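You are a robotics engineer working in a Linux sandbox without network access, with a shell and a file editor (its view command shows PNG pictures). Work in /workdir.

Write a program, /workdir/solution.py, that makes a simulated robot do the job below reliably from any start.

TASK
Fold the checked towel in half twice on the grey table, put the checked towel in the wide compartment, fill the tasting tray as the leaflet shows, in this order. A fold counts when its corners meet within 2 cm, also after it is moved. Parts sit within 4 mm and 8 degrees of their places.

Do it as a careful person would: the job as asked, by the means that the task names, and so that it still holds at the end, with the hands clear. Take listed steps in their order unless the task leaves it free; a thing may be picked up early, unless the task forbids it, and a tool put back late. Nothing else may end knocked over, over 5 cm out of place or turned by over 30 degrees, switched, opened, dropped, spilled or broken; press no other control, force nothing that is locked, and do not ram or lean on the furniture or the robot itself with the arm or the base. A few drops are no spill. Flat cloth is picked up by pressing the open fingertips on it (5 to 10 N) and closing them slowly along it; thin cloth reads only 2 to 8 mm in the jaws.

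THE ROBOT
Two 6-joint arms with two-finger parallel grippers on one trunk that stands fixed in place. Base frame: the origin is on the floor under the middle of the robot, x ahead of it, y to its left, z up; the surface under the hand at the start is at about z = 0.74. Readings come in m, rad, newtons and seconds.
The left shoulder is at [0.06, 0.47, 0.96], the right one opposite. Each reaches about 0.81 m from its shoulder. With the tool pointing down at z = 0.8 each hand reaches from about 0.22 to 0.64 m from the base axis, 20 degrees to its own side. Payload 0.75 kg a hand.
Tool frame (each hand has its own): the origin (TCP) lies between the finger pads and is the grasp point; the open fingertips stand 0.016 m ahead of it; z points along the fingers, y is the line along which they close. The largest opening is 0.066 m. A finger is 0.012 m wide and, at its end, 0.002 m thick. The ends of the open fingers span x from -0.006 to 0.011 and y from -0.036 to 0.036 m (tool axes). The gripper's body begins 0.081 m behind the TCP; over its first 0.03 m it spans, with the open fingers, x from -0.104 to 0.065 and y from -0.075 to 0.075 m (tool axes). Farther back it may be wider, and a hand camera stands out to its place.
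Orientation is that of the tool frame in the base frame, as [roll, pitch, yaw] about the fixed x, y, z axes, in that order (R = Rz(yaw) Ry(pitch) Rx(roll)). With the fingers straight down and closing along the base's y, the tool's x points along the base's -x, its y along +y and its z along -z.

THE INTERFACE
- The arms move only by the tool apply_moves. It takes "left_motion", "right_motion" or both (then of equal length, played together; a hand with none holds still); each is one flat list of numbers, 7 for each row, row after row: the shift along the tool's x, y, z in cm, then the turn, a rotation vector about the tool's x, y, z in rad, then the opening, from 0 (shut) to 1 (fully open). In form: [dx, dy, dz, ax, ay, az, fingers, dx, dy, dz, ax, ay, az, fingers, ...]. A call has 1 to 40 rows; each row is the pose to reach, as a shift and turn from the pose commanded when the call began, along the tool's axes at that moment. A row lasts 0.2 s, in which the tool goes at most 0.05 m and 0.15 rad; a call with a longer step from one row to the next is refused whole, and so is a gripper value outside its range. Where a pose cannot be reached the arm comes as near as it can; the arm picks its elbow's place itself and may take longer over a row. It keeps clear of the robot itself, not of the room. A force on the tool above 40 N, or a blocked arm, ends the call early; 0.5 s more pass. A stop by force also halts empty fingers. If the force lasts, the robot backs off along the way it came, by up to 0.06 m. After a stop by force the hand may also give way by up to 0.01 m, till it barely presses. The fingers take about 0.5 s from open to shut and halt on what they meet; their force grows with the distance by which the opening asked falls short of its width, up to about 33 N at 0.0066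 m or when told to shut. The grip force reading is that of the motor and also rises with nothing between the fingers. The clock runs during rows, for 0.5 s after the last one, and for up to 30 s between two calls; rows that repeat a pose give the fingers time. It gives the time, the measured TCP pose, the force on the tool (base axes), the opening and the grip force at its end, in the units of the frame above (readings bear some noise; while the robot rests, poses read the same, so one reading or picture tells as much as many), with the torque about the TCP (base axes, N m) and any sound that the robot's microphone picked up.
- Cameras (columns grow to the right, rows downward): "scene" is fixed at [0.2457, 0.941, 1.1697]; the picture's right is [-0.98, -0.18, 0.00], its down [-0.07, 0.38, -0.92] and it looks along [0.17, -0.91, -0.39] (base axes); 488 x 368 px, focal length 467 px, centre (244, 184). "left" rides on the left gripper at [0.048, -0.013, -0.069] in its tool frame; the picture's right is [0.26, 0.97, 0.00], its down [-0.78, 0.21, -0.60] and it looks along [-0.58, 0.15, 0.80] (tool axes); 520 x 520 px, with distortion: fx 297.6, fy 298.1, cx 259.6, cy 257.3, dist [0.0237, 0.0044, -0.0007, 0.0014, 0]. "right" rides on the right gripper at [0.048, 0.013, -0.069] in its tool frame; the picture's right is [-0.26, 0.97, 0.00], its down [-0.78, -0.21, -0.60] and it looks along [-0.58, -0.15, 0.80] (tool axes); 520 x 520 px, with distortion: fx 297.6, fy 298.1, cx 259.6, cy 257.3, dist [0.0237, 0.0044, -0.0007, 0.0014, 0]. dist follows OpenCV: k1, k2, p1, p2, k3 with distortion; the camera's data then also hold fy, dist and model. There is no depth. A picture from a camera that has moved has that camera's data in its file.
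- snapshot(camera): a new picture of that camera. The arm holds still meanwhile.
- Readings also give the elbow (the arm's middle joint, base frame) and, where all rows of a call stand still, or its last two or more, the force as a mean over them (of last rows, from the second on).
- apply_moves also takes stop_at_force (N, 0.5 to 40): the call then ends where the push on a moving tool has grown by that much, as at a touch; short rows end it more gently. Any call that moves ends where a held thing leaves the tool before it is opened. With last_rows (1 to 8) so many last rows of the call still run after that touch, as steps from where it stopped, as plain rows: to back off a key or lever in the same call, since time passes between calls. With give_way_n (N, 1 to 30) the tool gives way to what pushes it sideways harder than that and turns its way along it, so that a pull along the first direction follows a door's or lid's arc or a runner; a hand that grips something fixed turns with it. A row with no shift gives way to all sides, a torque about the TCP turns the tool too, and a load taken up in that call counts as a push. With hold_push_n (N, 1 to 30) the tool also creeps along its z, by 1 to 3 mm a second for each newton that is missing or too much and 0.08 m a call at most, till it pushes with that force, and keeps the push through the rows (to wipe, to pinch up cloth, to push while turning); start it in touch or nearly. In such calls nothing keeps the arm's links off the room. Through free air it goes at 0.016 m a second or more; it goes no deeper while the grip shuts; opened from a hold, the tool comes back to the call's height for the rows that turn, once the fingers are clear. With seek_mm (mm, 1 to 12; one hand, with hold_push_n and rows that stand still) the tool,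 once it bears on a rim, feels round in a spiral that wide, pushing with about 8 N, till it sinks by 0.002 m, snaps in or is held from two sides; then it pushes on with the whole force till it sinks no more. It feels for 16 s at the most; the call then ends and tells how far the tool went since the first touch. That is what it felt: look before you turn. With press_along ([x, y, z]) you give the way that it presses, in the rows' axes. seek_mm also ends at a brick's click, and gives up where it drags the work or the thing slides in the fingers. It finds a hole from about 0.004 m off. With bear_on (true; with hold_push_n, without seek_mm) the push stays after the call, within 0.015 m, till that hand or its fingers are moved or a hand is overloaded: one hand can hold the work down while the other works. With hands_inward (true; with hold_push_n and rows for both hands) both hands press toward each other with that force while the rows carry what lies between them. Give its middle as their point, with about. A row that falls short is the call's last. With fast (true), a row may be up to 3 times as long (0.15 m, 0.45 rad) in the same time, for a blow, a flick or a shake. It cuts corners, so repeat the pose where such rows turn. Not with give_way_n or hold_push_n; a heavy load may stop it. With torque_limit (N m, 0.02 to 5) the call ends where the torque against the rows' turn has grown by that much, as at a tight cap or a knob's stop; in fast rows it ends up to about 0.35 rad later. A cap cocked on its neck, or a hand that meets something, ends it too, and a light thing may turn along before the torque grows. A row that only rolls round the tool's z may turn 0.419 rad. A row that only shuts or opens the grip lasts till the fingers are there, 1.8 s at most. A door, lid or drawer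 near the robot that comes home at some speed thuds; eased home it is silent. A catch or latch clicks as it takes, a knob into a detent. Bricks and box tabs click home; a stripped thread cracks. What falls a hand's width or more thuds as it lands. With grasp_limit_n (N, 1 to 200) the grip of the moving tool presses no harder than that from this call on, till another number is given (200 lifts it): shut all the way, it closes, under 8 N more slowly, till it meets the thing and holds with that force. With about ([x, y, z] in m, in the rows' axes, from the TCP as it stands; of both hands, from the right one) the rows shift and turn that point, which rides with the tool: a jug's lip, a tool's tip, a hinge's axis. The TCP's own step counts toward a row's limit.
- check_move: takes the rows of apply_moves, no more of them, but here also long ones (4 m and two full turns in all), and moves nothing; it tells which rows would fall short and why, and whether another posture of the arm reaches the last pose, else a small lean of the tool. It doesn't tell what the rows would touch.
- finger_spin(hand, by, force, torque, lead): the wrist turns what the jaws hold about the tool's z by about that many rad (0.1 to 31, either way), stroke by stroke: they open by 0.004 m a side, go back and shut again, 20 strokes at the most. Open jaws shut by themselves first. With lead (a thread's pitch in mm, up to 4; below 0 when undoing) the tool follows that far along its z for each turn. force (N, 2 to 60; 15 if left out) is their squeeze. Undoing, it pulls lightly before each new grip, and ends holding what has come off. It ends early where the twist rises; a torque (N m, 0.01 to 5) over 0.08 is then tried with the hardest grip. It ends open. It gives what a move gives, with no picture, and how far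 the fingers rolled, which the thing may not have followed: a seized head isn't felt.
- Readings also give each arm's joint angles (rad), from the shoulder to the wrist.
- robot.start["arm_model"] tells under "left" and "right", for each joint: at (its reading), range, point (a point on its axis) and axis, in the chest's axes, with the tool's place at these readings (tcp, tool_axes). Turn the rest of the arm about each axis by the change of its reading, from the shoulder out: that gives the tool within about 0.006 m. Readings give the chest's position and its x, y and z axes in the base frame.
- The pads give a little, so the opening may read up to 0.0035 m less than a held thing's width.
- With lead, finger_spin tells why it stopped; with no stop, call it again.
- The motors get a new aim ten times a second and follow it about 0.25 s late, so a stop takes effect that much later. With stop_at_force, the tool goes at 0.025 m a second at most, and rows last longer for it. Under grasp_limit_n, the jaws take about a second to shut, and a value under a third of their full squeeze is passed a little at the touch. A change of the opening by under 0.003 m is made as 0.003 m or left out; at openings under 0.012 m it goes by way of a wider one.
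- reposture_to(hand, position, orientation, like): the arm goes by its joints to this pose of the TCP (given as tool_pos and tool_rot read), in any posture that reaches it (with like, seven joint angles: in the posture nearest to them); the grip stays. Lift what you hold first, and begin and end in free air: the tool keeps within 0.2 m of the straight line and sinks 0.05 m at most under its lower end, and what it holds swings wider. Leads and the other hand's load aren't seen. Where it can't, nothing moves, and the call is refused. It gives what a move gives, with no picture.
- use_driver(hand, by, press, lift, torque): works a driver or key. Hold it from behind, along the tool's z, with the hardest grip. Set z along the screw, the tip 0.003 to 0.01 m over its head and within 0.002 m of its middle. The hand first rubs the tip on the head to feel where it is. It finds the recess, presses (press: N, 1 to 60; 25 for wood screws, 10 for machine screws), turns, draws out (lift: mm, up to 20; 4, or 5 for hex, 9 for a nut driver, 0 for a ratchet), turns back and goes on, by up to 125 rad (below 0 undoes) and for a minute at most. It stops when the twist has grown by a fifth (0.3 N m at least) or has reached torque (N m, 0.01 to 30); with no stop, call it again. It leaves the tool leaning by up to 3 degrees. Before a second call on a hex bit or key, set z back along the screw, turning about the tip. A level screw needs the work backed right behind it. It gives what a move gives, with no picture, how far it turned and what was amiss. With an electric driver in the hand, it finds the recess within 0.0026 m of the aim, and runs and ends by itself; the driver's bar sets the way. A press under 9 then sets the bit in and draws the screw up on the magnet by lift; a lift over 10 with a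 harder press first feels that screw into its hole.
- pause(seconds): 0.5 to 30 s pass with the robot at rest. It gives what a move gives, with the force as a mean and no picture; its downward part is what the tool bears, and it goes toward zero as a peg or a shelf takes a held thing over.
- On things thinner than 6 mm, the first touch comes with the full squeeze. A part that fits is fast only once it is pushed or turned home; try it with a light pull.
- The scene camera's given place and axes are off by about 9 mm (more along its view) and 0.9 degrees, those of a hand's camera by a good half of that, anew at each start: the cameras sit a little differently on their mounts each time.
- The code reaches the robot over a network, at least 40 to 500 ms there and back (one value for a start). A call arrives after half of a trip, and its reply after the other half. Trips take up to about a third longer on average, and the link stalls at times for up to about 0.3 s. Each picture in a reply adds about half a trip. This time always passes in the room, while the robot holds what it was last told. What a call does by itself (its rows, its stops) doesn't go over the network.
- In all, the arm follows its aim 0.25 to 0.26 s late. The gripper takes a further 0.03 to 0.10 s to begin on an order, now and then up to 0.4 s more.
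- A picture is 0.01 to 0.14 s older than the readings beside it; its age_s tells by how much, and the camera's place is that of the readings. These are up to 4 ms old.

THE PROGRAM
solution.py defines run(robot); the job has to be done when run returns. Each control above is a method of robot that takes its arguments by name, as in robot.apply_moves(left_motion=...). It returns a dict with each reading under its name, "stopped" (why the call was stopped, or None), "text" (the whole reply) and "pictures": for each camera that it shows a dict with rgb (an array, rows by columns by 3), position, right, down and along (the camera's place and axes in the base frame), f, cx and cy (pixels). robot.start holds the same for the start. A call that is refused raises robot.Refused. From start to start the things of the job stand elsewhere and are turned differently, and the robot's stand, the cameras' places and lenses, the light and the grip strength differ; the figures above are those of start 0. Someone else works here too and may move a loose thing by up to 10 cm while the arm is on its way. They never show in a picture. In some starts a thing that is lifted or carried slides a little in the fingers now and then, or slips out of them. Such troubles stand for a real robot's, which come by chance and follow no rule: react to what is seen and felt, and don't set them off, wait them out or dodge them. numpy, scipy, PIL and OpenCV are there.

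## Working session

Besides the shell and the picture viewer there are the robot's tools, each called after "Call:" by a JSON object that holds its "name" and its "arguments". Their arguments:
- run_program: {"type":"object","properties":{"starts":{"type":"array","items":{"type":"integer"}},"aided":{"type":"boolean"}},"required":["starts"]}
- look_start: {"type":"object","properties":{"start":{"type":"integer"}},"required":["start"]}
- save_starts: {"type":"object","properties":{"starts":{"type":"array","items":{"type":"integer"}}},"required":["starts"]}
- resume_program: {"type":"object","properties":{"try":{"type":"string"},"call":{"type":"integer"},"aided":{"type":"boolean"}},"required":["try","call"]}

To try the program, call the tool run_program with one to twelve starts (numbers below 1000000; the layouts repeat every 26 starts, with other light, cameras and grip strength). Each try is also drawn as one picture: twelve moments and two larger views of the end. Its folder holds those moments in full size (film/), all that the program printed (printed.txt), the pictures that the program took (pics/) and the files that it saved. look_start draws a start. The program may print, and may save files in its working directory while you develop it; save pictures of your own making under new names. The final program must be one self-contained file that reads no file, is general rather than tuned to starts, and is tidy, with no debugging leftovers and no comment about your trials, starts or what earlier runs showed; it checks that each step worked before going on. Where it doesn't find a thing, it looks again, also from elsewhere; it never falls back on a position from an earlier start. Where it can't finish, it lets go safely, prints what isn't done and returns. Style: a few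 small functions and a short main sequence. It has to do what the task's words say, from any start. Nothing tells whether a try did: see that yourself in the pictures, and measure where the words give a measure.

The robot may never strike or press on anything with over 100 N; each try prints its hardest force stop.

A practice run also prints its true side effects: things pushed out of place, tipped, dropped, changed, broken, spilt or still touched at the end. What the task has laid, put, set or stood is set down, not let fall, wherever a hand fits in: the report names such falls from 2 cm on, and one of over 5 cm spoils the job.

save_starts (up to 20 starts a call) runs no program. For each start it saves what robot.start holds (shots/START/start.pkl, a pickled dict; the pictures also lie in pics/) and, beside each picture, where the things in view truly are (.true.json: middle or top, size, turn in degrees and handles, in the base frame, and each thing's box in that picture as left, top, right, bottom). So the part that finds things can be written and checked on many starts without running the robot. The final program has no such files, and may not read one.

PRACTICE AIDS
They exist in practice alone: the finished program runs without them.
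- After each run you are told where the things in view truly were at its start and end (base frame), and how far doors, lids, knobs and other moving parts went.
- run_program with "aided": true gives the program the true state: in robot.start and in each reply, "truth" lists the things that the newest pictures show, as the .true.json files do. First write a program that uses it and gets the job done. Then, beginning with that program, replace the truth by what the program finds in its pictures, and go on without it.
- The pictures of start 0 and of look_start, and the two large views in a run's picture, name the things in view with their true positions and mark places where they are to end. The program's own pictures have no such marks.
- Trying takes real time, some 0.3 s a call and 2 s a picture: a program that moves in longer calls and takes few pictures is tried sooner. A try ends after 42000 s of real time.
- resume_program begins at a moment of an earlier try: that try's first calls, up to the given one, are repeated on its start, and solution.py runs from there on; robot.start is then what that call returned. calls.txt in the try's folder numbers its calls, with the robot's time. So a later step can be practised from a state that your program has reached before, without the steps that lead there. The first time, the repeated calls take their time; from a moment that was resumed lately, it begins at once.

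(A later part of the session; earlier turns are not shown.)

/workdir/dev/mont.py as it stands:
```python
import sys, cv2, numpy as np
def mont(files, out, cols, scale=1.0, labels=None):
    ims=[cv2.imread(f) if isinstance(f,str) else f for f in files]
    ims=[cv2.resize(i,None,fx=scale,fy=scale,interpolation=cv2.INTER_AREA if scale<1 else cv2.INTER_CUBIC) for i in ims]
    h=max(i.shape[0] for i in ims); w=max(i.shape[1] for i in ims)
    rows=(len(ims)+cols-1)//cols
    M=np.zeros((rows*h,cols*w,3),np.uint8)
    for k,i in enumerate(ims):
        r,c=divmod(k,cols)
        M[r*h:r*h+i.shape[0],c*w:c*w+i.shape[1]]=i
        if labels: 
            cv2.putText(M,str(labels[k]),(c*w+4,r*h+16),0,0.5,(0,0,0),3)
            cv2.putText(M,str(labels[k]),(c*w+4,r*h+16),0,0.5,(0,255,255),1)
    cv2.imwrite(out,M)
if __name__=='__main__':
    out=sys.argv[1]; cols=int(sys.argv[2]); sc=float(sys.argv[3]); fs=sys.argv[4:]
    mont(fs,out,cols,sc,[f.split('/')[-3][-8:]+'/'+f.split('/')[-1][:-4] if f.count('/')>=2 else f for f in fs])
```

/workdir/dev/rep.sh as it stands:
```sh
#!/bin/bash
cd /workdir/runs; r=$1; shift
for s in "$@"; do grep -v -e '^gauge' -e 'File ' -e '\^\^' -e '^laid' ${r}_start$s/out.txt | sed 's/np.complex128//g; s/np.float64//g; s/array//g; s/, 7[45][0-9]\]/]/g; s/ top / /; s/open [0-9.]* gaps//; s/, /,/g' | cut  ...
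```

Call:
{"name": "run_program", "arguments": {"starts": [0,1,2,4,7,8,10,11,12,16,3,9], "aided": true}}

```text
start 0: the program ran to its end; ended at 91 s after 58 calls; force stops 0; side effects: none; picture: runs/016_start0/film.png
truly, at the start (base frame, m): checked towel middle [0.386, 0.019, 0.741], its own corners [[0.231, -0.188, 0.741], [0.532, -0.186, 0.741], [0.535, 0.216, 0.741], [0.233, 0.214, 0.742]], 100% lying open; grey table top [0.585, -0.05, 0.74], turned -90.0 degrees; wide compartment top [0.41, -0.396, 0.748], turned -90.0 degrees; honey pot middle [0.7, 0.238, 0.77], turned 88.0 degrees; honey dipper middle [0.509, 0.302, 0.803], turned -83.0 degrees; pot lid middle [0.434, 0.385, 0.753], turned 16.0 degrees; pale honey jar middle [0.325, 0.314, 0.765], turned 99.0 degrees; amber honey jar middle [0.415, 0.292, 0.765], turned 18.0 degrees; dark honey jar middle [0.494, 0.485, 0.765], turned 90.0 degrees; tasting tray middle [0.41, -0.355, 0.755], turned -90.0 degrees; dipper stand middle [0.509, 0.302, 0.755], turned -83.0 degrees
truly, at the end (base frame, m): checked towel middle [0.356, -0.099, 0.749], its own corners [[0.509, -0.137, 0.741], [0.383, 0.004, 0.764], [0.42, -0.004, 0.741], [0.395, 0.033, 0.741]], 35% lying open; grey table top [0.585, -0.05, 0.74], turned -90.0 degrees; wide compartment top [0.41, -0.396, 0.748], turned -90.0 degrees; honey pot middle [0.7, 0.238, 0.77], turned 88.0 degrees; honey dipper middle [0.509, 0.302, 0.803], turned -83.0 degrees; pot lid middle [0.434, 0.385, 0.753], turned 16.0 degrees; pale honey jar middle [0.325, 0.314, 0.765], turned 99.0 degrees; amber honey jar middle [0.415, 0.292, 0.765], turned 18.0 degrees; dark honey jar middle [0.494, 0.485, 0.765], turned 90.0 degrees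; tasting tray middle [0.41, -0.355, 0.755], turned -90.0 degrees; dipper stand middle [0.509, 0.302, 0.755], turned -83.0 degrees; tray leaflet middle [0.773, -0.062, 0.873], turned -103.0 degrees

start 1: the program ran to its end; ended at 111 s after 66 calls; force stops 1, the hardest at 40 N; side effects: none; picture: runs/016_start1/film.png
truly, at the start (base frame, m): checked towel middle [0.48, 0.02, 0.741], its own corners [[0.328, -0.19, 0.741], [0.629, -0.183, 0.741], [0.625, 0.22, 0.741], [0.324, 0.213, 0.742]], 100% lying open; grey table top [0.585, -0.05, 0.74], turned -90.0 degrees; wide compartment top [0.41, -0.396, 0.748], turned -90.0 degrees; honey pot middle [0.614, 0.449, 0.77], turned -18.0 degrees; honey dipper middle [0.644, 0.265, 0.803], turned -70.0 degrees; pot lid middle [0.452, 0.298, 0.753], turned -119.0 degrees; pale honey jar middle [0.333, 0.37, 0.765], turned 72.0 degrees; amber honey jar middle [0.756, 0.31, 0.765], turned 130.0 degrees; dark honey jar middle [0.284, 0.282, 0.765], turned 132.0 degrees; tasting tray middle [0.41, -0.355, 0.755], turned -90.0 degrees; folded teal t-shirt middle [0.44, 1.047, 0.771], turned -89.0 degrees
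truly, at the end (base frame, m): checked towel middle [0.371, -0.114, 0.753], its own corners [[0.425, -0.232, 0.782], [0.413, -0.079, 0.761], [0.457, -0.035, 0.741], [0.406, 0.019, 0.741]], 28% lying open; grey table top [0.585, -0.05, 0.74], turned -90.0 degrees; wide compartment top [0.41, -0.401, 0.748], turned -89.0 degrees; honey pot middle [0.614, 0.449, 0.77], turned -18.0 degrees; honey dipper middle [0.644, 0.265, 0.803], turned -70.0 degrees; pot lid middle [0.452, 0.298, 0.753], turned -119.0 degrees; pale honey jar middle [0.333, 0.37, 0.765], turned 72.0 degrees; amber honey jar middle [0.756, 0.31, 0.765], turned 130.0 degrees; dark honey jar middle [0.284, 0.282, 0.765], turned 132.0 degrees; tasting tray middle [0.409, -0.36, 0.755], turned -89.0 degrees; dipper stand middle [0.644, 0.265, 0.755], turned -70.0 degrees; tray leaflet middle [0.79, -0.156, 0.873], turned -77.0 degrees

start 2: the program ran to its end; ended at 153 s after 87 calls; force stops 0; side effects: none; picture: runs/016_start2/film.png
truly, at the start (base frame, m): checked towel middle [0.42, 0.031, 0.741], its own corners [[0.262, -0.174, 0.741], [0.563, -0.177, 0.741], [0.572, 0.226, 0.741], [0.27, 0.229, 0.742]], 100% lying open; grey table top [0.585, -0.05, 0.74], turned -90.0 degrees; wide compartment top [0.41, -0.396, 0.748], turned -90.0 degrees; honey pot middle [0.365, 0.304, 0.77], turned -171.0 degrees; honey dipper middle [0.666, 0.231, 0.803], turned -117.0 degrees; pot lid middle [0.309, 0.447, 0.753], turned 61.0 degrees; pale honey jar middle [0.483, 0.307, 0.765], turned 149.0 degrees; amber honey jar middle [0.667, 0.34, 0.765], turned 56.0 degrees; dark honey jar middle [0.457, 0.492, 0.765], turned 52.0 degrees; tasting tray middle [0.41, -0.355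, 0.755], turned -90.0 degrees; folded teal t-shirt middle [0.44, 1.047, 0.771], turned -89.0 degrees; folded teal t-shirt middle [0.432, 1.05, 0.75], turned -91.0 degrees
truly, at the end (base frame, m): checked towel middle [0.415, -0.387, 0.753], its own corners [[0.353, -0.298, 0.763], [0.353, -0.299, 0.756], [0.331, -0.3, 0.764], [0.329, -0.298, 0.764]], 28% lying open; grey table top [0.585, -0.05, 0.74], turned -90.0 degrees; wide compartment top [0.41, -0.396, 0.748], turned -90.0 degrees; honey pot middle [0.365, 0.304, 0.77], turned -171.0 degrees; honey dipper middle [0.666, 0.231, 0.803], turned -117.0 degrees; pot lid middle [0.309, 0.447, 0.753], turned 61.0 degrees; pale honey jar middle [0.483, 0.307, 0.765], turned 149.0 degrees; amber honey jar middle [0.667, 0.34, 0.765], turned 56.0 degrees; dark honey jar middle [0.457, 0.492, 0.765], turned 52.0 degrees; tasting tray middle [0.41, -0.355, 0.755], turned -90.0 degrees; dipper stand middle [0.666, 0.231, 0.755], turned -117.0 degrees

start 4: the program ran to its end; ended at 97 s after 56 calls; force stops 0; side effects: none; picture: runs/016_start4/film.png
truly, at the start (base frame, m): checked towel middle [0.462, 0.022, 0.741], its own corners [[0.3, -0.18, 0.741], [0.601, -0.188, 0.741], [0.617, 0.215, 0.741], [0.316, 0.223, 0.742]], 100% lying open; grey table top [0.585, -0.05, 0.74], turned -90.0 degrees; wide compartment top [0.41, -0.396, 0.748], turned -90.0 degrees; honey pot middle [0.474, 0.424, 0.77], turned -62.0 degrees; honey dipper middle [0.674, 0.144, 0.803], turned -103.0 degrees; pot lid middle [0.487, 0.31, 0.753], turned 34.0 degrees; pale honey jar middle [0.394, 0.392, 0.765], turned -95.0 degrees; amber honey jar middle [0.397, 0.304, 0.765], turned -113.0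 degrees; dark honey jar middle [0.296, 0.408, 0.765], turned -2.0 degrees; dipper stand middle [0.674, 0.144, 0.755], turned -103.0 degrees; tasting tray middle [0.41, -0.355, 0.755], turned -90.0 degrees
truly, at the end (base frame, m): checked towel middle [0.383, -0.087, 0.75], its own corners [[0.523, -0.171, 0.743], [0.404, -0.021, 0.779], [0.456, -0.002, 0.741], [0.411, 0.06, 0.741]], 35% lying open; grey table top [0.585, -0.05, 0.74], turned -90.0 degrees; wide compartment top [0.41, -0.396, 0.748], turned -90.0 degrees; honey pot middle [0.474, 0.424, 0.77], turned -62.0 degrees; honey dipper middle [0.674, 0.144, 0.803], turned -103.0 degrees; pot lid middle [0.487, 0.31, 0.753], turned 34.0 degrees; pale honey jar middle [0.394, 0.392, 0.765], turned -95.0 degrees; amber honey jar middle [0.397, 0.304, 0.765], turned -113.0 degrees; dark honey jar middle [0.296, 0.408, 0.765], turned -2.0 degrees; tasting tray middle [0.41, -0.355, 0.755], turned -90.0 degrees; tray leaflet middle [0.728, -0.188, 0.873], turned -89.0 degrees; dipper stand middle [0.674, 0.144, 0.755], turned -103.0 degrees

start 7: the program ran to its end; ended at 108 s after 57 calls; force stops 0; side effects: none; picture: runs/016_start7/film.png
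truly, at the start (base frame, m): checked towel middle [0.385, 0.02, 0.741], its own corners [[0.222, -0.181, 0.741], [0.523, -0.191, 0.741], [0.541, 0.211, 0.741], [0.24, 0.221, 0.742]], 100% lying open; grey table top [0.585, -0.05, 0.74], turned -90.0 degrees; wide compartment top [0.41, -0.396, 0.748], turned -90.0 degrees; honey pot middle [0.682, 0.295, 0.77], turned -131.0 degrees; honey dipper middle [0.577, 0.281, 0.803], turned -73.0 degrees; pot lid middle [0.525, 0.463, 0.753], turned 140.0 degrees; pale honey jar middle [0.265, 0.456, 0.765], turned -29.0 degrees; amber honey jar middle [0.281, 0.349, 0.765], turned -156.0 degrees; dark honey jar middle [0.52, 0.371, 0.765], turned 172.0 degrees; tasting tray middle [0.41, -0.355, 0.755], turned -90.0 degrees; tray leaflet middle [0.746, -0.07, 0.873], turned -106.0 degrees; folded teal t-shirt middle [0.44, 1.047, 0.771], turned -89.0 degrees; folded teal t-shirt middle [0.432, 1.05, 0.75], turned -91.0 degrees
truly, at the end (base frame, m): checked towel middle [0.364, -0.079, 0.748], its own corners [[0.509, -0.11, 0.747], [0.402, -0.051, 0.749], [0.432, 0.01, 0.741], [0.409, 0.046, 0.741]], 35% lying open; grey table top [0.585, -0.05, 0.74], turned -90.0 degrees; wide compartment top [0.41, -0.396, 0.748], turned -90.0 degrees; honey pot middle [0.682, 0.295, 0.77], turned -131.0 degrees; honey dipper middle [0.577, 0.281, 0.803], turned -73.0 degrees; pot lid middle [0.525, 0.463, 0.753], turned 140.0 degrees; pale honey jar middle [0.265, 0.456, 0.765], turned -29.0 degrees; amber honey jar middle [0.281, 0.349, 0.765], turned -156.0 degrees; dark honey jar middle [0.52, 0.371, 0.765], turned 172.0 degrees; tasting tray middle [0.41, -0.355, 0.755], turned -90.0 degrees; dipper stand middle [0.577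, 0.281, 0.755], turned -73.0 degrees; tray leaflet middle [0.746, -0.07, 0.873], turned -106.0 degrees

start 8: the program ran to its end; ended at 126 s after 81 calls; force stops 0; side effects: none; picture: runs/016_start8/film.png
truly, at the start (base frame, m): checked towel middle [0.38, 0.028, 0.741], its own corners [[0.225, -0.179, 0.741], [0.526, -0.177, 0.741], [0.529, 0.225, 0.741], [0.227, 0.223, 0.742]], 100% lying open; grey table top [0.585, -0.05, 0.74], turned -90.0 degrees; wide compartment top [0.41, -0.396, 0.748], turned -90.0 degrees; honey pot middle [0.63, 0.374, 0.77], turned 82.0 degrees; honey dipper middle [0.668, 0.259, 0.803], turned -72.0 degrees; pot lid middle [0.385, 0.382, 0.753], turned -141.0 degrees; pale honey jar middle [0.503, 0.323, 0.765], turned 35.0 degrees; amber honey jar middle [0.291, 0.337, 0.765], turned -97.0 degrees; dark honey jar middle [0.299, 0.424, 0.765], turned 160.0 degrees; tasting tray middle [0.41, -0.355, 0.755], turned -90.0 degrees; folded teal t-shirt middle [0.44, 1.047, 0.771], turned -89.0 degrees; folded teal t-shirt middle [0.432, 1.05, 0.75], turned -91.0 degrees
truly, at the end (base frame, m): checked towel middle [0.415, -0.385, 0.752], its own corners [[0.331, -0.313, 0.759], [0.333, -0.315, 0.751], [0.302, -0.335, 0.75], [0.31, -0.308, 0.749]], 27% lying open; grey table top [0.585, -0.05, 0.74], turned -90.0 degrees; wide compartment top [0.41, -0.396, 0.748], turned -90.0 degrees; honey pot middle [0.63, 0.374, 0.77], turned 82.0 degrees; honey dipper middle [0.668, 0.259, 0.803], turned -72.0 degrees; pot lid middle [0.385, 0.382, 0.753], turned -141.0 degrees; pale honey jar middle [0.503, 0.323, 0.765], turned 35.0 degrees; amber honey jar middle [0.291, 0.337, 0.765], turned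 -97.0 degrees; dark honey jar middle [0.299, 0.424, 0.765], turned 160.0 degrees; tasting tray middle [0.41, -0.355, 0.755], turned -90.0 degrees; dipper stand middle [0.668, 0.259, 0.755], turned -72.0 degrees

start 10: the program ran to its end; ended at 94 s after 55 calls; force stops 0; side effects: none; picture: runs/016_start10/film.png
truly, at the start (base frame, m): checked towel middle [0.452, 0.021, 0.741], its own corners [[0.284, -0.176, 0.741], [0.585, -0.193, 0.741], [0.613, 0.209, 0.741], [0.312, 0.226, 0.742]], 100% lying open; grey table top [0.585, -0.05, 0.74], turned -90.0 degrees; wide compartment top [0.41, -0.396, 0.748], turned -90.0 degrees; honey pot middle [0.518, 0.412, 0.77], turned 23.0 degrees; honey dipper middle [0.709, 0.218, 0.803], turned -79.0 degrees; pot lid middle [0.411, 0.337, 0.753], turned -27.0 degrees; pale honey jar middle [0.432, 0.421, 0.765], turned -64.0 degrees; amber honey jar middle [0.3, 0.295, 0.765], turned 69.0 degrees; dark honey jar middle [0.354, 0.461, 0.765], turned -122.0 degrees; tasting tray middle [0.41, -0.355, 0.755], turned -90.0 degrees
truly, at the end (base frame, m): checked towel middle [0.378, -0.068, 0.745], its own corners [[0.531, -0.155, 0.753], [0.417, -0.014, 0.751], [0.447, 0.031, 0.741], [0.415, 0.084, 0.741]], 40% lying open; grey table top [0.585, -0.05, 0.74], turned -90.0 degrees; wide compartment top [0.41, -0.396, 0.748], turned -90.0 degrees; honey pot middle [0.518, 0.412, 0.77], turned 23.0 degrees; honey dipper middle [0.709, 0.218, 0.803], turned -79.0 degrees; pot lid middle [0.411, 0.337, 0.753], turned -27.0 degrees; pale honey jar middle [0.432, 0.421, 0.765], turned -64.0 degrees; amber honey jar middle [0.3, 0.295, 0.765], turned 69.0 degrees; dark honey jar middle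 [0.354, 0.461, 0.765], turned -122.0 degrees; tasting tray middle [0.41, -0.355, 0.755], turned -90.0 degrees; tray leaflet middle [0.76, -0.054, 0.873], turned -89.0 degrees; dipper stand middle [0.709, 0.218, 0.755], turned -79.0 degrees

start 11: the program ran to its end; ended at 142 s after 79 calls; force stops 0; side effects: none; picture: runs/016_start11/film.png
truly, at the start (base frame, m): checked towel middle [0.427, 0.018, 0.741], its own corners [[0.266, -0.185, 0.741], [0.568, -0.191, 0.741], [0.581, 0.211, 0.741], [0.28, 0.217, 0.742]], 100% lying open; grey table top [0.585, -0.05, 0.74], turned -90.0 degrees; wide compartment top [0.41, -0.396, 0.748], turned -90.0 degrees; honey pot middle [0.707, 0.265, 0.77], turned 35.0 degrees; honey dipper middle [0.589, 0.307, 0.803], turned -94.0 degrees; pot lid middle [0.451, 0.29, 0.753], turned -8.0 degrees; pale honey jar middle [0.381, 0.463, 0.765], turned -114.0 degrees; amber honey jar middle [0.36, 0.35, 0.765], turned 134.0 degrees; dark honey jar middle [0.257, 0.417, 0.765], turned 152.0 degrees; dipper stand middle [0.589, 0.307, 0.755], turned -94.0 degrees; tasting tray middle [0.41, -0.355, 0.755], turned -90.0 degrees; tray leaflet middle [0.73, -0.164, 0.873], turned -95.0 degrees
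truly, at the end (base frame, m): checked towel middle [0.398, -0.398, 0.754], its own corners [[0.314, -0.333, 0.754], [0.318, -0.316, 0.752], [0.31, -0.32, 0.75], [0.326, -0.298, 0.763]], 27% lying open; grey table top [0.585, -0.05, 0.74], turned -90.0 degrees; wide compartment top [0.41, -0.396, 0.748], turned -90.0 degrees; honey pot middle [0.707, 0.265, 0.77], turned 35.0 degrees; honey dipper middle [0.589, 0.307, 0.803], turned -94.0 degrees; pot lid middle [0.451, 0.29, 0.753], turned -8.0 degrees; pale honey jar middle [0.381, 0.463, 0.765], turned -114.0 degrees; amber honey jar middle [0.36, 0.35, 0.765], turned 134.0 degrees; dark honey jar middle [0.257, 0.417, 0.765], turned 152.0 degrees; tasting tray middle [0.41, -0.355, 0.755], turned -90.0 degrees; dipper stand middle [0.589, 0.307, 0.755], turned -94.0 degrees

start 12: the program ran to its end; ended at 165 s after 96 calls; force stops 0; side effects: none; picture: runs/016_start12/film.png
truly, at the start (base frame, m): checked towel middle [0.43, 0.017, 0.741], its own corners [[0.268, -0.185, 0.741], [0.569, -0.193, 0.741], [0.585, 0.209, 0.741], [0.284, 0.217, 0.742]], 100% lying open; grey table top [0.585, -0.05, 0.74], turned -90.0 degrees; wide compartment top [0.41, -0.396, 0.748], turned -90.0 degrees; honey pot middle [0.705, 0.286, 0.77], turned -153.0 degrees; honey dipper middle [0.655, 0.168, 0.803], turned -121.0 degrees; pot lid middle [0.473, 0.356, 0.753], turned 59.0 degrees; pale honey jar middle [0.351, 0.438, 0.765], turned 7.0 degrees; amber honey jar middle [0.562, 0.395, 0.765], turned -128.0 degrees; dark honey jar middle [0.337, 0.318, 0.765], turned -52.0 degrees; tasting tray middle [0.41, -0.355, 0.755], turned -90.0 degrees; dipper stand middle [0.655, 0.168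, 0.755], turned -121.0 degrees
truly, at the end (base frame, m): checked towel middle [0.389, -0.358, 0.76], its own corners [[0.325, -0.321, 0.755], [0.286, -0.315, 0.753], [0.451, -0.212, 0.765], [0.451, -0.211, 0.763]], 35% lying open; grey table top [0.585, -0.05, 0.74], turned -90.0 degrees; wide compartment top [0.41, -0.396, 0.748], turned -90.0 degrees; honey pot middle [0.705, 0.286, 0.77], turned -153.0 degrees; honey dipper middle [0.655, 0.168, 0.803], turned -121.0 degrees; pot lid middle [0.473, 0.356, 0.753], turned 59.0 degrees; pale honey jar middle [0.351, 0.438, 0.765], turned 7.0 degrees; amber honey jar middle [0.562, 0.395, 0.765], turned -128.0 degrees; dark honey jar middle [0.337, 0.318, 0.765], turned -52.0 degrees; tasting tray middle [0.41, -0.355, 0.755], turned -90.0 degrees; dipper stand middle [0.655, 0.168, 0.755], turned -121.0 degrees

start 16: the program ran to its end; ended at 155 s after 88 calls; force stops 0; side effects: none; picture: runs/016_start16/film.png
truly, at the start (base frame, m): checked towel middle [0.42, 0.031, 0.741], its own corners [[0.262, -0.174, 0.741], [0.563, -0.177, 0.741], [0.572, 0.226, 0.741], [0.27, 0.229, 0.742]], 100% lying open; grey table top [0.585, -0.05, 0.74], turned -90.0 degrees; wide compartment top [0.41, -0.396, 0.748], turned -90.0 degrees; honey pot middle [0.335, 0.293, 0.77], turned -9.0 degrees; honey dipper middle [0.671, 0.173, 0.803], turned -52.0 degrees; pot lid middle [0.465, 0.32, 0.753], turned -61.0 degrees; pale honey jar middle [0.68, 0.457, 0.765], turned -27.0 degrees; amber honey jar middle [0.389, 0.493, 0.765], turned 122.0 degrees; dark honey jar middle [0.316, 0.402, 0.765], turned 35.0 degrees; dipper stand middle [0.671, 0.173, 0.755], turned -52.0 degrees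; tasting tray middle [0.41, -0.355, 0.755], turned -90.0 degrees
truly, at the end (base frame, m): checked towel middle [0.393, -0.063, 0.745], its own corners [[0.348, 0.037, 0.747], [0.355, 0.043, 0.742], [0.32, 0.043, 0.741], [0.338, 0.045, 0.741]], 29% lying open; grey table top [0.585, -0.05, 0.74], turned -90.0 degrees; wide compartment top [0.41, -0.396, 0.748], turned -90.0 degrees; honey dipper middle [0.671, 0.173, 0.803], turned -52.0 degrees; pot lid middle [0.465, 0.32, 0.753], turned -61.0 degrees; pale honey jar middle [0.68, 0.457, 0.765], turned -27.0 degrees; dark honey jar middle [0.316, 0.402, 0.765], turned 35.0 degrees; tasting tray middle [0.41, -0.355, 0.755], turned -90.0 degrees; dipper stand middle [0.671, 0.173, 0.755], turned -52.0 degrees

start 3: the program ran to its end; ended at 102 s after 60 calls; force stops 0; side effects: none; picture: runs/016_start3/film.png
truly, at the start (base frame, m): checked towel middle [0.488, 0.018, 0.741], its own corners [[0.335, -0.191, 0.741], [0.637, -0.185, 0.741], [0.634, 0.217, 0.741], [0.333, 0.212, 0.742]], 100% lying open; grey table top [0.635, -0.05, 0.74], turned -90.0 degrees; wide compartment top [0.46, -0.396, 0.748], turned -90.0 degrees; honey pot middle [0.486, 0.451, 0.77], turned 77.0 degrees; honey dipper middle [0.536, 0.269, 0.803], turned -107.0 degrees; pot lid middle [0.63, 0.417, 0.753], turned 37.0 degrees; pale honey jar middle [0.763, 0.255, 0.765], turned -23.0 degrees; amber honey jar middle [0.444, 0.35, 0.765], turned -157.0 degrees; dark honey jar middle [0.79, 0.327, 0.765], turned 4.0 degrees; dipper stand middle [0.536, 0.269, 0.755], turned -107.0 degrees; tasting tray middle [0.46, -0.355, 0.755], turned -90.0 degrees
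truly, at the end (base frame, m): checked towel middle [0.429, -0.05, 0.75], its own corners [[0.554, -0.135, 0.744], [0.453, 0.046, 0.76], [0.502, 0.03, 0.741], [0.449, 0.094, 0.741]], 32% lying open; grey table top [0.635, -0.05, 0.74], turned -90.0 degrees; wide compartment top [0.46, -0.396, 0.748], turned -90.0 degrees; honey pot middle [0.486, 0.451, 0.77], turned 77.0 degrees; honey dipper middle [0.536, 0.269, 0.803], turned -107.0 degrees; pot lid middle [0.63, 0.417, 0.753], turned 37.0 degrees; pale honey jar middle [0.763, 0.255, 0.765], turned -23.0 degrees; amber honey jar middle [0.444, 0.35, 0.765], turned -157.0 degrees; dark honey jar middle [0.79, 0.327, 0.765], turned 4.0 degrees; dipper stand middle [0.536, 0.269, 0.755], turned -107.0 degrees; tasting tray middle [0.46, -0.355, 0.755], turned -90.0 degrees; tray leaflet middle [0.826, -0.063, 0.873], turned -93.0 degrees

start 9: the program ran to its end; ended at 114 s after 57 calls; force stops 0; side effects: none; picture: runs/016_start9/film.png
truly, at the start (base frame, m): checked towel middle [0.492, 0.026, 0.741], its own corners [[0.342, -0.185, 0.741], [0.644, -0.175, 0.741], [0.635, 0.227, 0.741], [0.334, 0.217, 0.742]], 100% lying open; grey table top [0.635, -0.05, 0.74], turned -90.0 degrees; wide compartment top [0.46, -0.396, 0.748], turned -90.0 degrees; honey pot middle [0.457, 0.305, 0.77], turned 117.0 degrees; honey dipper middle [0.745, 0.237, 0.803], turned -91.0 degrees; pot lid middle [0.557, 0.351, 0.753], turned 171.0 degrees; pale honey jar middle [0.63, 0.435, 0.765], turned 59.0 degrees; amber honey jar middle [0.382, 0.456, 0.765], turned -79.0 degrees; dark honey jar middle [0.334, 0.383, 0.765], turned -154.0 degrees; tasting tray middle [0.46, -0.355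, 0.755], turned -90.0 degrees; dipper stand middle [0.745, 0.237, 0.755], turned -91.0 degrees
truly, at the end (base frame, m): checked towel middle [0.424, -0.081, 0.748], its own corners [[0.509, -0.175, 0.761], [0.471, 0.037, 0.742], [0.486, 0.014, 0.741], [0.448, 0.058, 0.741]], 31% lying open; grey table top [0.635, -0.05, 0.74], turned -90.0 degrees; wide compartment top [0.46, -0.396, 0.748], turned -90.0 degrees; honey pot middle [0.457, 0.305, 0.77], turned 117.0 degrees; honey dipper middle [0.745, 0.237, 0.803], turned -91.0 degrees; pot lid middle [0.557, 0.351, 0.753], turned 171.0 degrees; amber honey jar middle [0.382, 0.456, 0.765], turned -79.0 degrees; dark honey jar middle [0.334, 0.383, 0.765], turned -154.0 degrees; tasting tray middle [0.46, -0.355, 0.755], turned -90.0 degrees; dipper stand middle [0.745, 0.237, 0.755], turned -91.0 degrees; tray leaflet middle [0.782, -0.237, 0.873], turned -83.0 degrees
```

```bash
cd /workdir/dev; ./rep.sh 016 0 1 2 4 7 8 10 11 12 16 3 9 | grep -v -e '^top' -e '^left end' -e '^hang' -e '^over' -e '^$' -e '^twisted' | cut -c1-150
```

```text
0 ((0,0.006),0.8,(0.036,0.004,0.8,0.055,0,0),(0.03,0.008,0.8,0.08,0.095))
 stop stopped in row 11 (right hand): the held thing lef [0.0138,0.0122]
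 pinch [([2,-1,3],9,0.3),([0,2,2],10,-0.1)] -> [(0.0023,[5,-1,3],0),(0.0023,[3,3,2],2)]
fold1 56.4 0.756  [26,7,401,401,396,406] | [[432,-170],[406,-175],[420,226],[414,231]]
 pinch [([1,1,1],8,0.6)] -> [(0.003,[0,0,3],7)]
down 84.1 0.793  [156,44,205,46,160,71] | [[509,-138],[390,-37],[420,-4],[395,33]]
 at (2-1j)
fold2 89.1 0.79  [190,44,204,44,160,38] | [[509,-137],[383,4,764],[420,-4],[395,33]]
1 ((0,0.006),0.87,(0.036,0.004,0.8,0.055,25,0),(0.04,0.008,0.85,0.08,0.095))
 pinch [([2,0,3],9,0.4),([1,1,3],10,-0.5)] -> [(0.0041,[3,-2,2],8),(0.0022,[4,2,3],10)]
fold1 59.3 0.758  [17,7,402,401,397,406] | [[423,-172],[406,-176],[419,225],[413,230]]
 stop stopped in row 7 (right hand): the force on the to [0.0301]
 pinch [([-1,1,2],10,0.4)] -> [(0.002,[2,-25,5],1)]
again 78.7 0.756  [23,17,403,397,390,409] | [[420,-200],[397,-206],[428,190],[417,203]]
 pinch [([2,2,4],9,0.1)] -> [(0.0023,[5,2,7],11)]
down 103.0 0.796  [162,75,257,72,206,96] | [[420,-238,783],[398,-80],[457,-39],[406,16]]
 at (3+2j)
fold2 109.0 0.796  [154,74,255,65,203,100] | [[425,-232,782],[413,-79,761],[457,-35],[406,19]]
2 ((0,0.006),0.8,(0.043,0.004,0.85,0.055,25,1),(0.03,0.008,0.8,0.065,0.095))
 pinch [([2,-2,0],9,0.4),([1,-1,2],11,-0.4)] -> [(0.0019,[5,-3,0],7),(0.0096,[4,-1,2],10)]
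fold1 58.2 0.756  [11,1,402,403,401,404] | [[419,-173],[408,-175],[415,228],[414,229]]
 pinch [([0,1,0],10,0.7)] -> [(0.0024,[5,1,3],6)]
again 77.8 0.759  [25,1,402,379,402,379] | [[415,-188],[405,-165],[417,214],[416,214]]
 pinch [([2,0,1],2,0.7)] -> [(0.0022,[8,1,9],7)]
down 101.2 0.779  [5,1,31,28,30,28] | [[442,-12],[439,-12],[430,13],[429,13]]
 at (3+1j)
fold2 109.2 0.777  [5,2,29,26,28,26] | [[442,3],[438,4],[428,28],[427,28]]
 pinch [([-1,-2,0],11,1.2)] -> [(0.0032,[6,-4,2],10)]
end 152.4 0.774  [7,2,24,23,22,25] | [[353,-298,763],[353,-299],[331,-300,764],[329,-298,764]]
4 ((0,0.006),0.87,(0.03,0.004,0.7,0.055,25,0),(0.022,0.008,0.7,0.08,0.095))
 stop stopped in row 13 (left hand): the held thing left [0.0043,0.0102]
 pinch [([4,-2,2],10,0.1),([2,1,1],11,-0.2)] -> [(0.002,[7,-3,2],0),(0.0092,[2,2,2],1)]
fold1 56.9 0.756  [9,3,402,401,401,402] | [[420,-175],[411,-175],[413,226],[410,227]]
 pinch [([1,0,0],2,0.7)] -> [(0.0036,[3,0,4],8)]
down 88.4 0.793  [196,76,255,64,181,83] | [[522,-171],[399,-19,765],[456,-2],[412,60]]
 at (2-1j)
fold2 94.2 0.791  [194,76,256,67,181,89] | [[523,-171],[404,-21,779],[456,-2],[411,60]]
7 ((0,0.006),0.8,(0.036,0.0055,0.8,0.07,25,1),(0.03,0.01,0.8,0.08,0.075))
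 pinch [([1,-1,0],10,0.3),([1,2,1],11,-0.2)] -> [(0.0021,[2,-1,0],7),(0.0096,[1,2,1],9)]
fold1 65.6 0.756  [6,5,401,401,402,400] | [[414,-176],[408,-175],[422,226],[417,225]]
 pinch [([-1,1,0],4,0.7)] -> [(0.0033,[4,-1,5],7)]
down 96.1 0.78  [123,41,182,63,140,90] | [[508,-122],[403,-58],[433,-3],[410,32]]
 at (2+2j)
fold2 105.5 0.777  [122,42,185,68,142,97] | [[509,-110],[402,-51],[432,10],[409,46]]
8 ((0,0.006),0.87,(0.05,0.004,0.95,0.055,0,1),(0.04,0.01,0.85,0.065,0.095))
 stop stopped in row 11 (right hand): the held thing lef [0.0108,0.0119]
 pinch [([1,0,2],10,0.5),([1,1,1],11,-0.1)] -> [(0.0022,[3,-2,2],1),(0.0022,[1,4,4],3)]
fold1 52.8 0.757  [6,12,402,401,407,396] | [[405,-174],[402,-168],[403,233],[414,228]]
 pinch [([2,2,0],9,0.4)] -> [(0.0062,[9,1,3],10)]
down 79.2 0.761  [4,12,41,45,49,38] | [[433,-13,761],[429,-11,760],[412,27],[423,22]]
 at (3-1j)
fold2 85.9 0.759  [8,12,34,40,43,31] | [[436,-9],[433,-8],[412,27],[423,22]]
 pinch [([0,1,0],10,0.8)] -> [(0.0051,[7,-2,4],11)]
end 125.4 0.771  [8,28,23,36,37,24] | [[331,-313],[333,-315],[302,-335],[310,-308]]
10 ((0,0.006),0.8,(0.043,0.0055,0.85,0.04,25,0),(0.03,0.006,0.8,0.1,0.095))
 pinch [([4,-2,1],10,0.0),([4,4,1],10,-0.1)] -> [(0.0022,[5,-4,1],9),(0.0085,[6,5,1],7)]
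fold1 49.5 0.756  [8,1,403,401,402,402] | [[413,-177],[405,-176],[421,225],[420,226]]
 pinch [([0,0,0],8,0.6)] -> [(0.0079,[3,-2,2],10)]
down 80.1 0.769  [185,60,262,54,202,92] | [[527,-158],[412,-13],[448,28],[416,79]]
 at (2-0j)
fold2 91.4 0.768  [181,61,265,55,204,98] | [[531,-155],[417,-14],[447,31],[415,84]]
11 ((0,0.006),0.87,(0.03,0.0055,0.7,0.055,0,0),(0.022,0.008,0.7,0.065,0.095))
 stop stopped in row 13 (left hand): the held thing left [0.0045,0.0048]
 pinch [([2,-1,1],11,0.2),([2,1,3],10,0.1)] -> [(0.0019,[3,-1,1],1),(0.0019,[1,1,3],1)]
fold1 51.5 0.756  [13,8,403,400,408,395] | [[415,-173],[426,-165],[419,235],[412,230]]
 pinch [([1,0,2],10,0.6)] -> [(0.0067,[6,1,4],8)]
down 79.5 0.781  [11,8,29,31,31,32] | [[434,-9,764],[445,-5,766],[436,14],[429,9]]
 at (4-1j)
fold2 85.1 0.779  [15,8,19,17,19,21] | [[439,-4],[449,1],[436,13],[429,8]]
 pinch [([3,3,3],10,0.4)] -> [(0.0032,[9,1,7],11)]
end 141.9 0.781  [17,30,38,9,14,22] | [[314,-333],[318,-316],[310,-320],[326,-298,763]]
12 ((0,0.006),0.8,(0.036,0.003,0.8,0.04,25,1),(0.03,0.008,0.8,0.08,0.075))
 stop stopped in row 13 (left hand): the held thing left [0.0041,0.0106]
 pinch [([1,1,2],11,0.1),([1,1,1],9,-0.4)] -> [(0.0018,[2,1,3],0),(0.0087,[2,3,1],1)]
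fold1 51.1 0.757  [11,7,403,400,400,403] | [[418,-175],[407,-175],[421,225],[414,228]]
 pinch [([0,3,0],6,0.5)] -> [(0.0018,[5,1,3],4)]
again 69.7 0.757  [13,7,401,391,399,393] | [[417,-178],[406,-170],[421,221],[414,223]]
 pinch [([0,0,0],2,0.6)] -> [(0.0023,[2,-3,3],6)]
down 91.7 0.772  [30,7,47,48,43,49] | [[437,-56],[413,-49,772],[431,-14],[424,-12]]
 at (3+3j)
fold2 100.0 0.772  [34,7,34,15,29,18] | [[438,-28],[430,4],[428,-1],[421,1]]
 pinch [([1,0,3],9,0.8)] -> [(0.0023,[3,-1,5],10)]
again 132.4 0.785  [26,7,26,11,21,14] | [[369,5],[344,14],[349,9],[344,4]]
 pinch [([5,5,4],10,-0.5)] -> [(0.0023,[12,1,5],9)]
end 164.9 0.79  [39,2,167,194,166,195] | [[325,-321],[286,-315],[451,-212,765],[451,-211,763]]
16 ((0,0.006),0.87,(0.043,0.004,0.85,0.07,0,0),(0.05,0.008,1,0.08,0.095))
 pinch [([1,-2,2],12,0.1),([5,3,1],11,0.3)] -> [(0.0027,[2,-4,2],12),(0.0021,[7,6,1],8)]
fold1 57.3 0.756  [25,18,403,395,418,380] | [[411,-177],[421,-154],[403,241],[414,226]]
 pinch [([1,2,0],7,0.9)] -> [(0.006,[4,2,5],8)]
down 87.3 0.777  [11,18,25,36,35,21] | [[421,-8],[432,-8],[418,23],[428,8]]
 at (3-3j)
fold2 93.4 0.778  [11,18,14,33,29,15] | [[424,-5],[433,-7],[418,23],[428,8]]
 pinch [([4,3,3],9,-0.1)] -> [(0.0,[6,-2,4],8)]
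again 129.9 0.776  [10,18,13,34,28,17] | [[384,13],[393,16],[360,27],[378,24]]
 pinch [([5,5,3],13,-0.5)] -> [(0.0,[9,1,3],9)]
  carry 0.08 None [0.0]
  carry 0.02 None [0.0]
end 153.7 0.776  [10,18,14,35,29,17] | [[348,37],[355,43],[320,43],[338,45]]
3 ((0,0.006),0.8,(0.036,0.004,0.8,0.055,15,1),(0.03,0.008,0.8,0.08,0.095))
 pinch [([2,-2,2],10,0.1),([2,2,4],11,-0.0)] -> [(0.0022,[5,-3,2],8),(0.0086,[3,2,4],11)]
fold1 57.8 0.756  [7,8,402,399,399,402] | [[468,-173],[461,-173],[469,226],[461,229]]
 pinch [([-1,1,3],9,0.3)] -> [(0.0027,[5,-2,7],13)]
down 90.7 0.798  [184,80,246,62,169,79] | [[552,-158],[446,-9,768],[501,4],[450,66]]
 at (1+0j)
fold2 98.9 0.793  [207,83,251,54,173,51] | [[554,-135],[453,46,760],[502,30],[449,94]]
9 ((0,0.006),0.87,(0.024,0.004,0.65,0.055,15,0),(0.04,0.008,0.85,0.08,0.095))
 pinch [([3,-1,2],10,0.3),([3,2,3],11,0.1)] -> [(0.0027,[6,-2,2],7),(0.0085,[3,3,3],10)]
fold1 66.0 0.761  [11,13,403,399,410,392] | [[458,-177],[457,-166],[456,233],[467,226]]
 pinch [([0,1,2],11,0.1)] -> [(0.0037,[3,-4,4],10)]
down 102.7 0.783  [208,57,240,34,191,43] | [[509,-174,762],[471,31,767],[486,15],[448,58]]
 at (2+0j)
fold2 109.9 0.781  [216,58,241,27,191,31] | [[509,-175,761],[471,37],[486,14],[448,58]]
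```

```bash
cd /workdir/dev
./rep.sh 016 2 8 11 12 16 | grep -v -e '^ pinch' -e '^$' -e '^ stop' -e '^ at' | cut -c1-130; ls ../runs/016_start8/pics/*.png | xargs -n1 basename | tail -17 | tr '\n' ' '
```

```text
2 ((0,0.006),0.8,(0.043,0.004,0.85,0.055,25,1),(0.03,0.008,0.8,0.065,0.095))
fold1 58.2 0.756  [11,1,402,403,401,404] | [[419,-173],[408,-175],[415,228],[414,229]]
again 77.8 0.759  [25,1,402,379,402,379] | [[415,-188],[405,-165],[417,214],[416,214]]
top 94.2 0.922  [6,1,259,255,257,256] | [[420,-175,920],[417,-170,922],[430,11],[429,12]]
left end (0.392+0.009j) 0.031 tilt 27
down 101.2 0.779  [5,1,31,28,30,28] | [[442,-12],[439,-12],[430,13],[429,13]]
fold2 109.2 0.777  [5,2,29,26,28,26] | [[442,3],[438,4],[428,28],[427,28]]
twisted 123.8 0.774  [6,2,27,23,26,23] | [[348,23],[346,18],[323,14],[323,13]]
over 144.4 0.824  [7,5,31,26,27,29] | [[354,-264,775],[355,-266,768],[329,-266,764],[327,-264]]
end 152.4 0.774  [7,2,24,23,22,25] | [[353,-298,763],[353,-299],[331,-300,764],[329,-298,764]]
8 ((0,0.006),0.87,(0.05,0.004,0.95,0.055,0,1),(0.04,0.01,0.85,0.065,0.095))
fold1 52.8 0.757  [6,12,402,401,407,396] | [[405,-174],[402,-168],[403,233],[414,228]]
top 73.0 0.919  [11,12,261,259,263,256] | [[408,-176,915],[405,-166,919],[413,24],[424,18]]
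left end (0.38+0.022j) 0.034 tilt 0
down 79.2 0.761  [4,12,41,45,49,38] | [[433,-13,761],[429,-11,760],[412,27],[423,22]]
fold2 85.9 0.759  [8,12,34,40,43,31] | [[436,-9],[433,-8],[412,27],[423,22]]
twisted 99.0 0.758  [8,13,32,39,42,30] | [[340,18],[340,15],[306,-6],[311,6]]
over 118.5 0.816  [6,25,25,36,37,25] | [[326,-278,775],[328,-280,769],[300,-303,764],[303,-278,764]]
end 125.4 0.771  [8,28,23,36,37,24] | [[331,-313],[333,-315],[302,-335],[310,-308]]
11 ((0,0.006),0.87,(0.03,0.0055,0.7,0.055,0,0),(0.022,0.008,0.7,0.065,0.095))
fold1 51.5 0.756  [13,8,403,400,408,395] | [[415,-173],[426,-165],[419,235],[412,230]]
top 73.0 0.918  [12,8,236,238,239,235] | [[415,-159,914],[425,-153,918],[435,7],[428,2]]
left end (0.389+0.005j) 0.033 tilt 0
down 79.5 0.781  [11,8,29,31,31,32] | [[434,-9,764],[445,-5,766],[436,14],[429,9]]
fold2 85.1 0.779  [15,8,19,17,19,21] | [[439,-4],[449,1],[436,13],[429,8]]
twisted 99.0 0.773  [11,8,13,17,15,20] | [[345,32],[345,43],[330,34],[333,26]]
over 119.8 0.823  [16,19,29,9,12,13] | [[315,-300,767],[318,-285,774],[310,-289,770],[320,-272,773]]
end 141.9 0.781  [17,30,38,9,14,22] | [[314,-333],[318,-316],[310,-320],[326,-298,763]]
12 ((0,0.006),0.8,(0.036,0.003,0.8,0.04,25,1),(0.03,0.008,0.8,0.08,0.075))
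fold1 51.1 0.757  [11,7,403,400,400,403] | [[418,-175],[407,-175],[421,225],[414,228]]
again 69.7 0.757  [13,7,401,391,399,393] | [[417,-178],[406,-170],[421,221],[414,223]]
top 85.4 0.929  [32,7,233,249,232,250] | [[414,-183,899],[385,-195,907],[431,-13],[424,-11]]
left end (0.401-0.013j) 0.032 tilt 30
down 91.7 0.772  [30,7,47,48,43,49] | [[437,-56],[413,-49,772],[431,-14],[424,-12]]
fold2 100.0 0.772  [34,7,34,15,29,18] | [[438,-28],[430,4],[428,-1],[421,1]]
twisted 113.2 0.778  [27,7,28,13,23,16] | [[376,24],[349,30],[354,25],[349,20]]
again 132.4 0.785  [26,7,26,11,21,14] | [[369,5],[344,14],[349,9],[344,4]]
over 147.8 0.833  [32,2,175,201,175,201] | [[314,-287,768],[282,-289,763],[446,-174],[446,-174]]
end 164.9 0.79  [39,2,167,194,166,195] | [[325,-321],[286,-315],[451,-212,765],[451,-211,763]]
16 ((0,0.006),0.87,(0.043,0.004,0.85,0.07,0,0),(0.05,0.008,1,0.08,0.095))
fold1 57.3 0.756  [25,18,403,395,418,380] | [[411,-177],[421,-154],[403,241],[414,226]]
top 80.4 0.922  [13,18,248,252,258,242] | [[409,-164,922],[421,-159,918],[416,21],[426,6]]
left end (0.361+0.009j) 0.029 tilt 0
down 87.3 0.777  [11,18,25,36,35,21] | [[421,-8],[432,-8],[418,23],[428,8]]
fold2 93.4 0.778  [11,18,14,33,29,15] | [[424,-5],[433,-7],[418,23],[428,8]]
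twisted 108.6 0.776  [10,17,14,33,28,16] | [[393,11],[401,15],[370,27],[387,23]]
again 129.9 0.776  [10,18,13,34,28,17] | [[384,13],[393,16],[360,27],[378,24]]
  carry 0.08 None [0.0]
over 145.6 0.776  [10,18,14,35,29,17] | [[348,37],[355,43],[320,43],[338,45]]
  carry 0.02 None [0.0]
end 153.7 0.776  [10,18,14,35,29,17] | [[348,37],[355,43],[320,43],[338,45]]
043_left.png 044_right.png 046_right.png 056_left.png 057_scene.png 061_left.png 062_scene.png 068_left.png 069_right.png 070_scene.png 079_right.png 080_scene.png 082_right.png 091_left.png 092_scene.png 098_right.png 099_scene.png 
```

```bash
cd /workdir/dev; for s in 2 11 16; do ls ../runs/016_start$s/pics/*.png | xargs -n1 basename | tail -12 | tr '\n' ' '; echo; done; python3 - <<'E'
import glob,cv2,os
from mont import mont
ims=[];lab=[]
for s in (2,8,11,16):
    fs=sorted(glob.glob(f'/workdir/runs/016_start{s}/pics/*_right.png'))[-4:]
    fl=sorted(glob.glob(f'/workdir/runs/016_start{s}/pics/*_left.png'))[-1:]
    for f in [fs[0],fs[2],fl[0],fs[3]]:
        i=cv2.imread(f)[::-1,::-1].copy()
        if 'left' in f: i=cv2.resize(i[180:440,160:420],(520,520),interpolation=cv2.INTER_CUBIC)
        ims.append(i); lab.append(f'{s}/'+os.path.basename(f)[:-4])
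mont(ims,'m.png',4,.8,lab)
E
```

```text
068_left.png 069_scene.png 075_left.png 076_right.png 077_scene.png 086_right.png 087_scene.png 089_right.png 098_left.png 099_scene.png 104_right.png 106_scene.png 
058_left.png 059_scene.png 064_left.png 065_right.png 066_scene.png 075_right.png 076_scene.png 078_right.png 088_left.png 089_scene.png 095_right.png 096_scene.png 
061_scene.png 066_left.png 067_right.png 068_scene.png 077_right.png 078_scene.png 080_right.png 091_scene.png 098_left.png 099_scene.png 104_right.png 106_scene.png 
```

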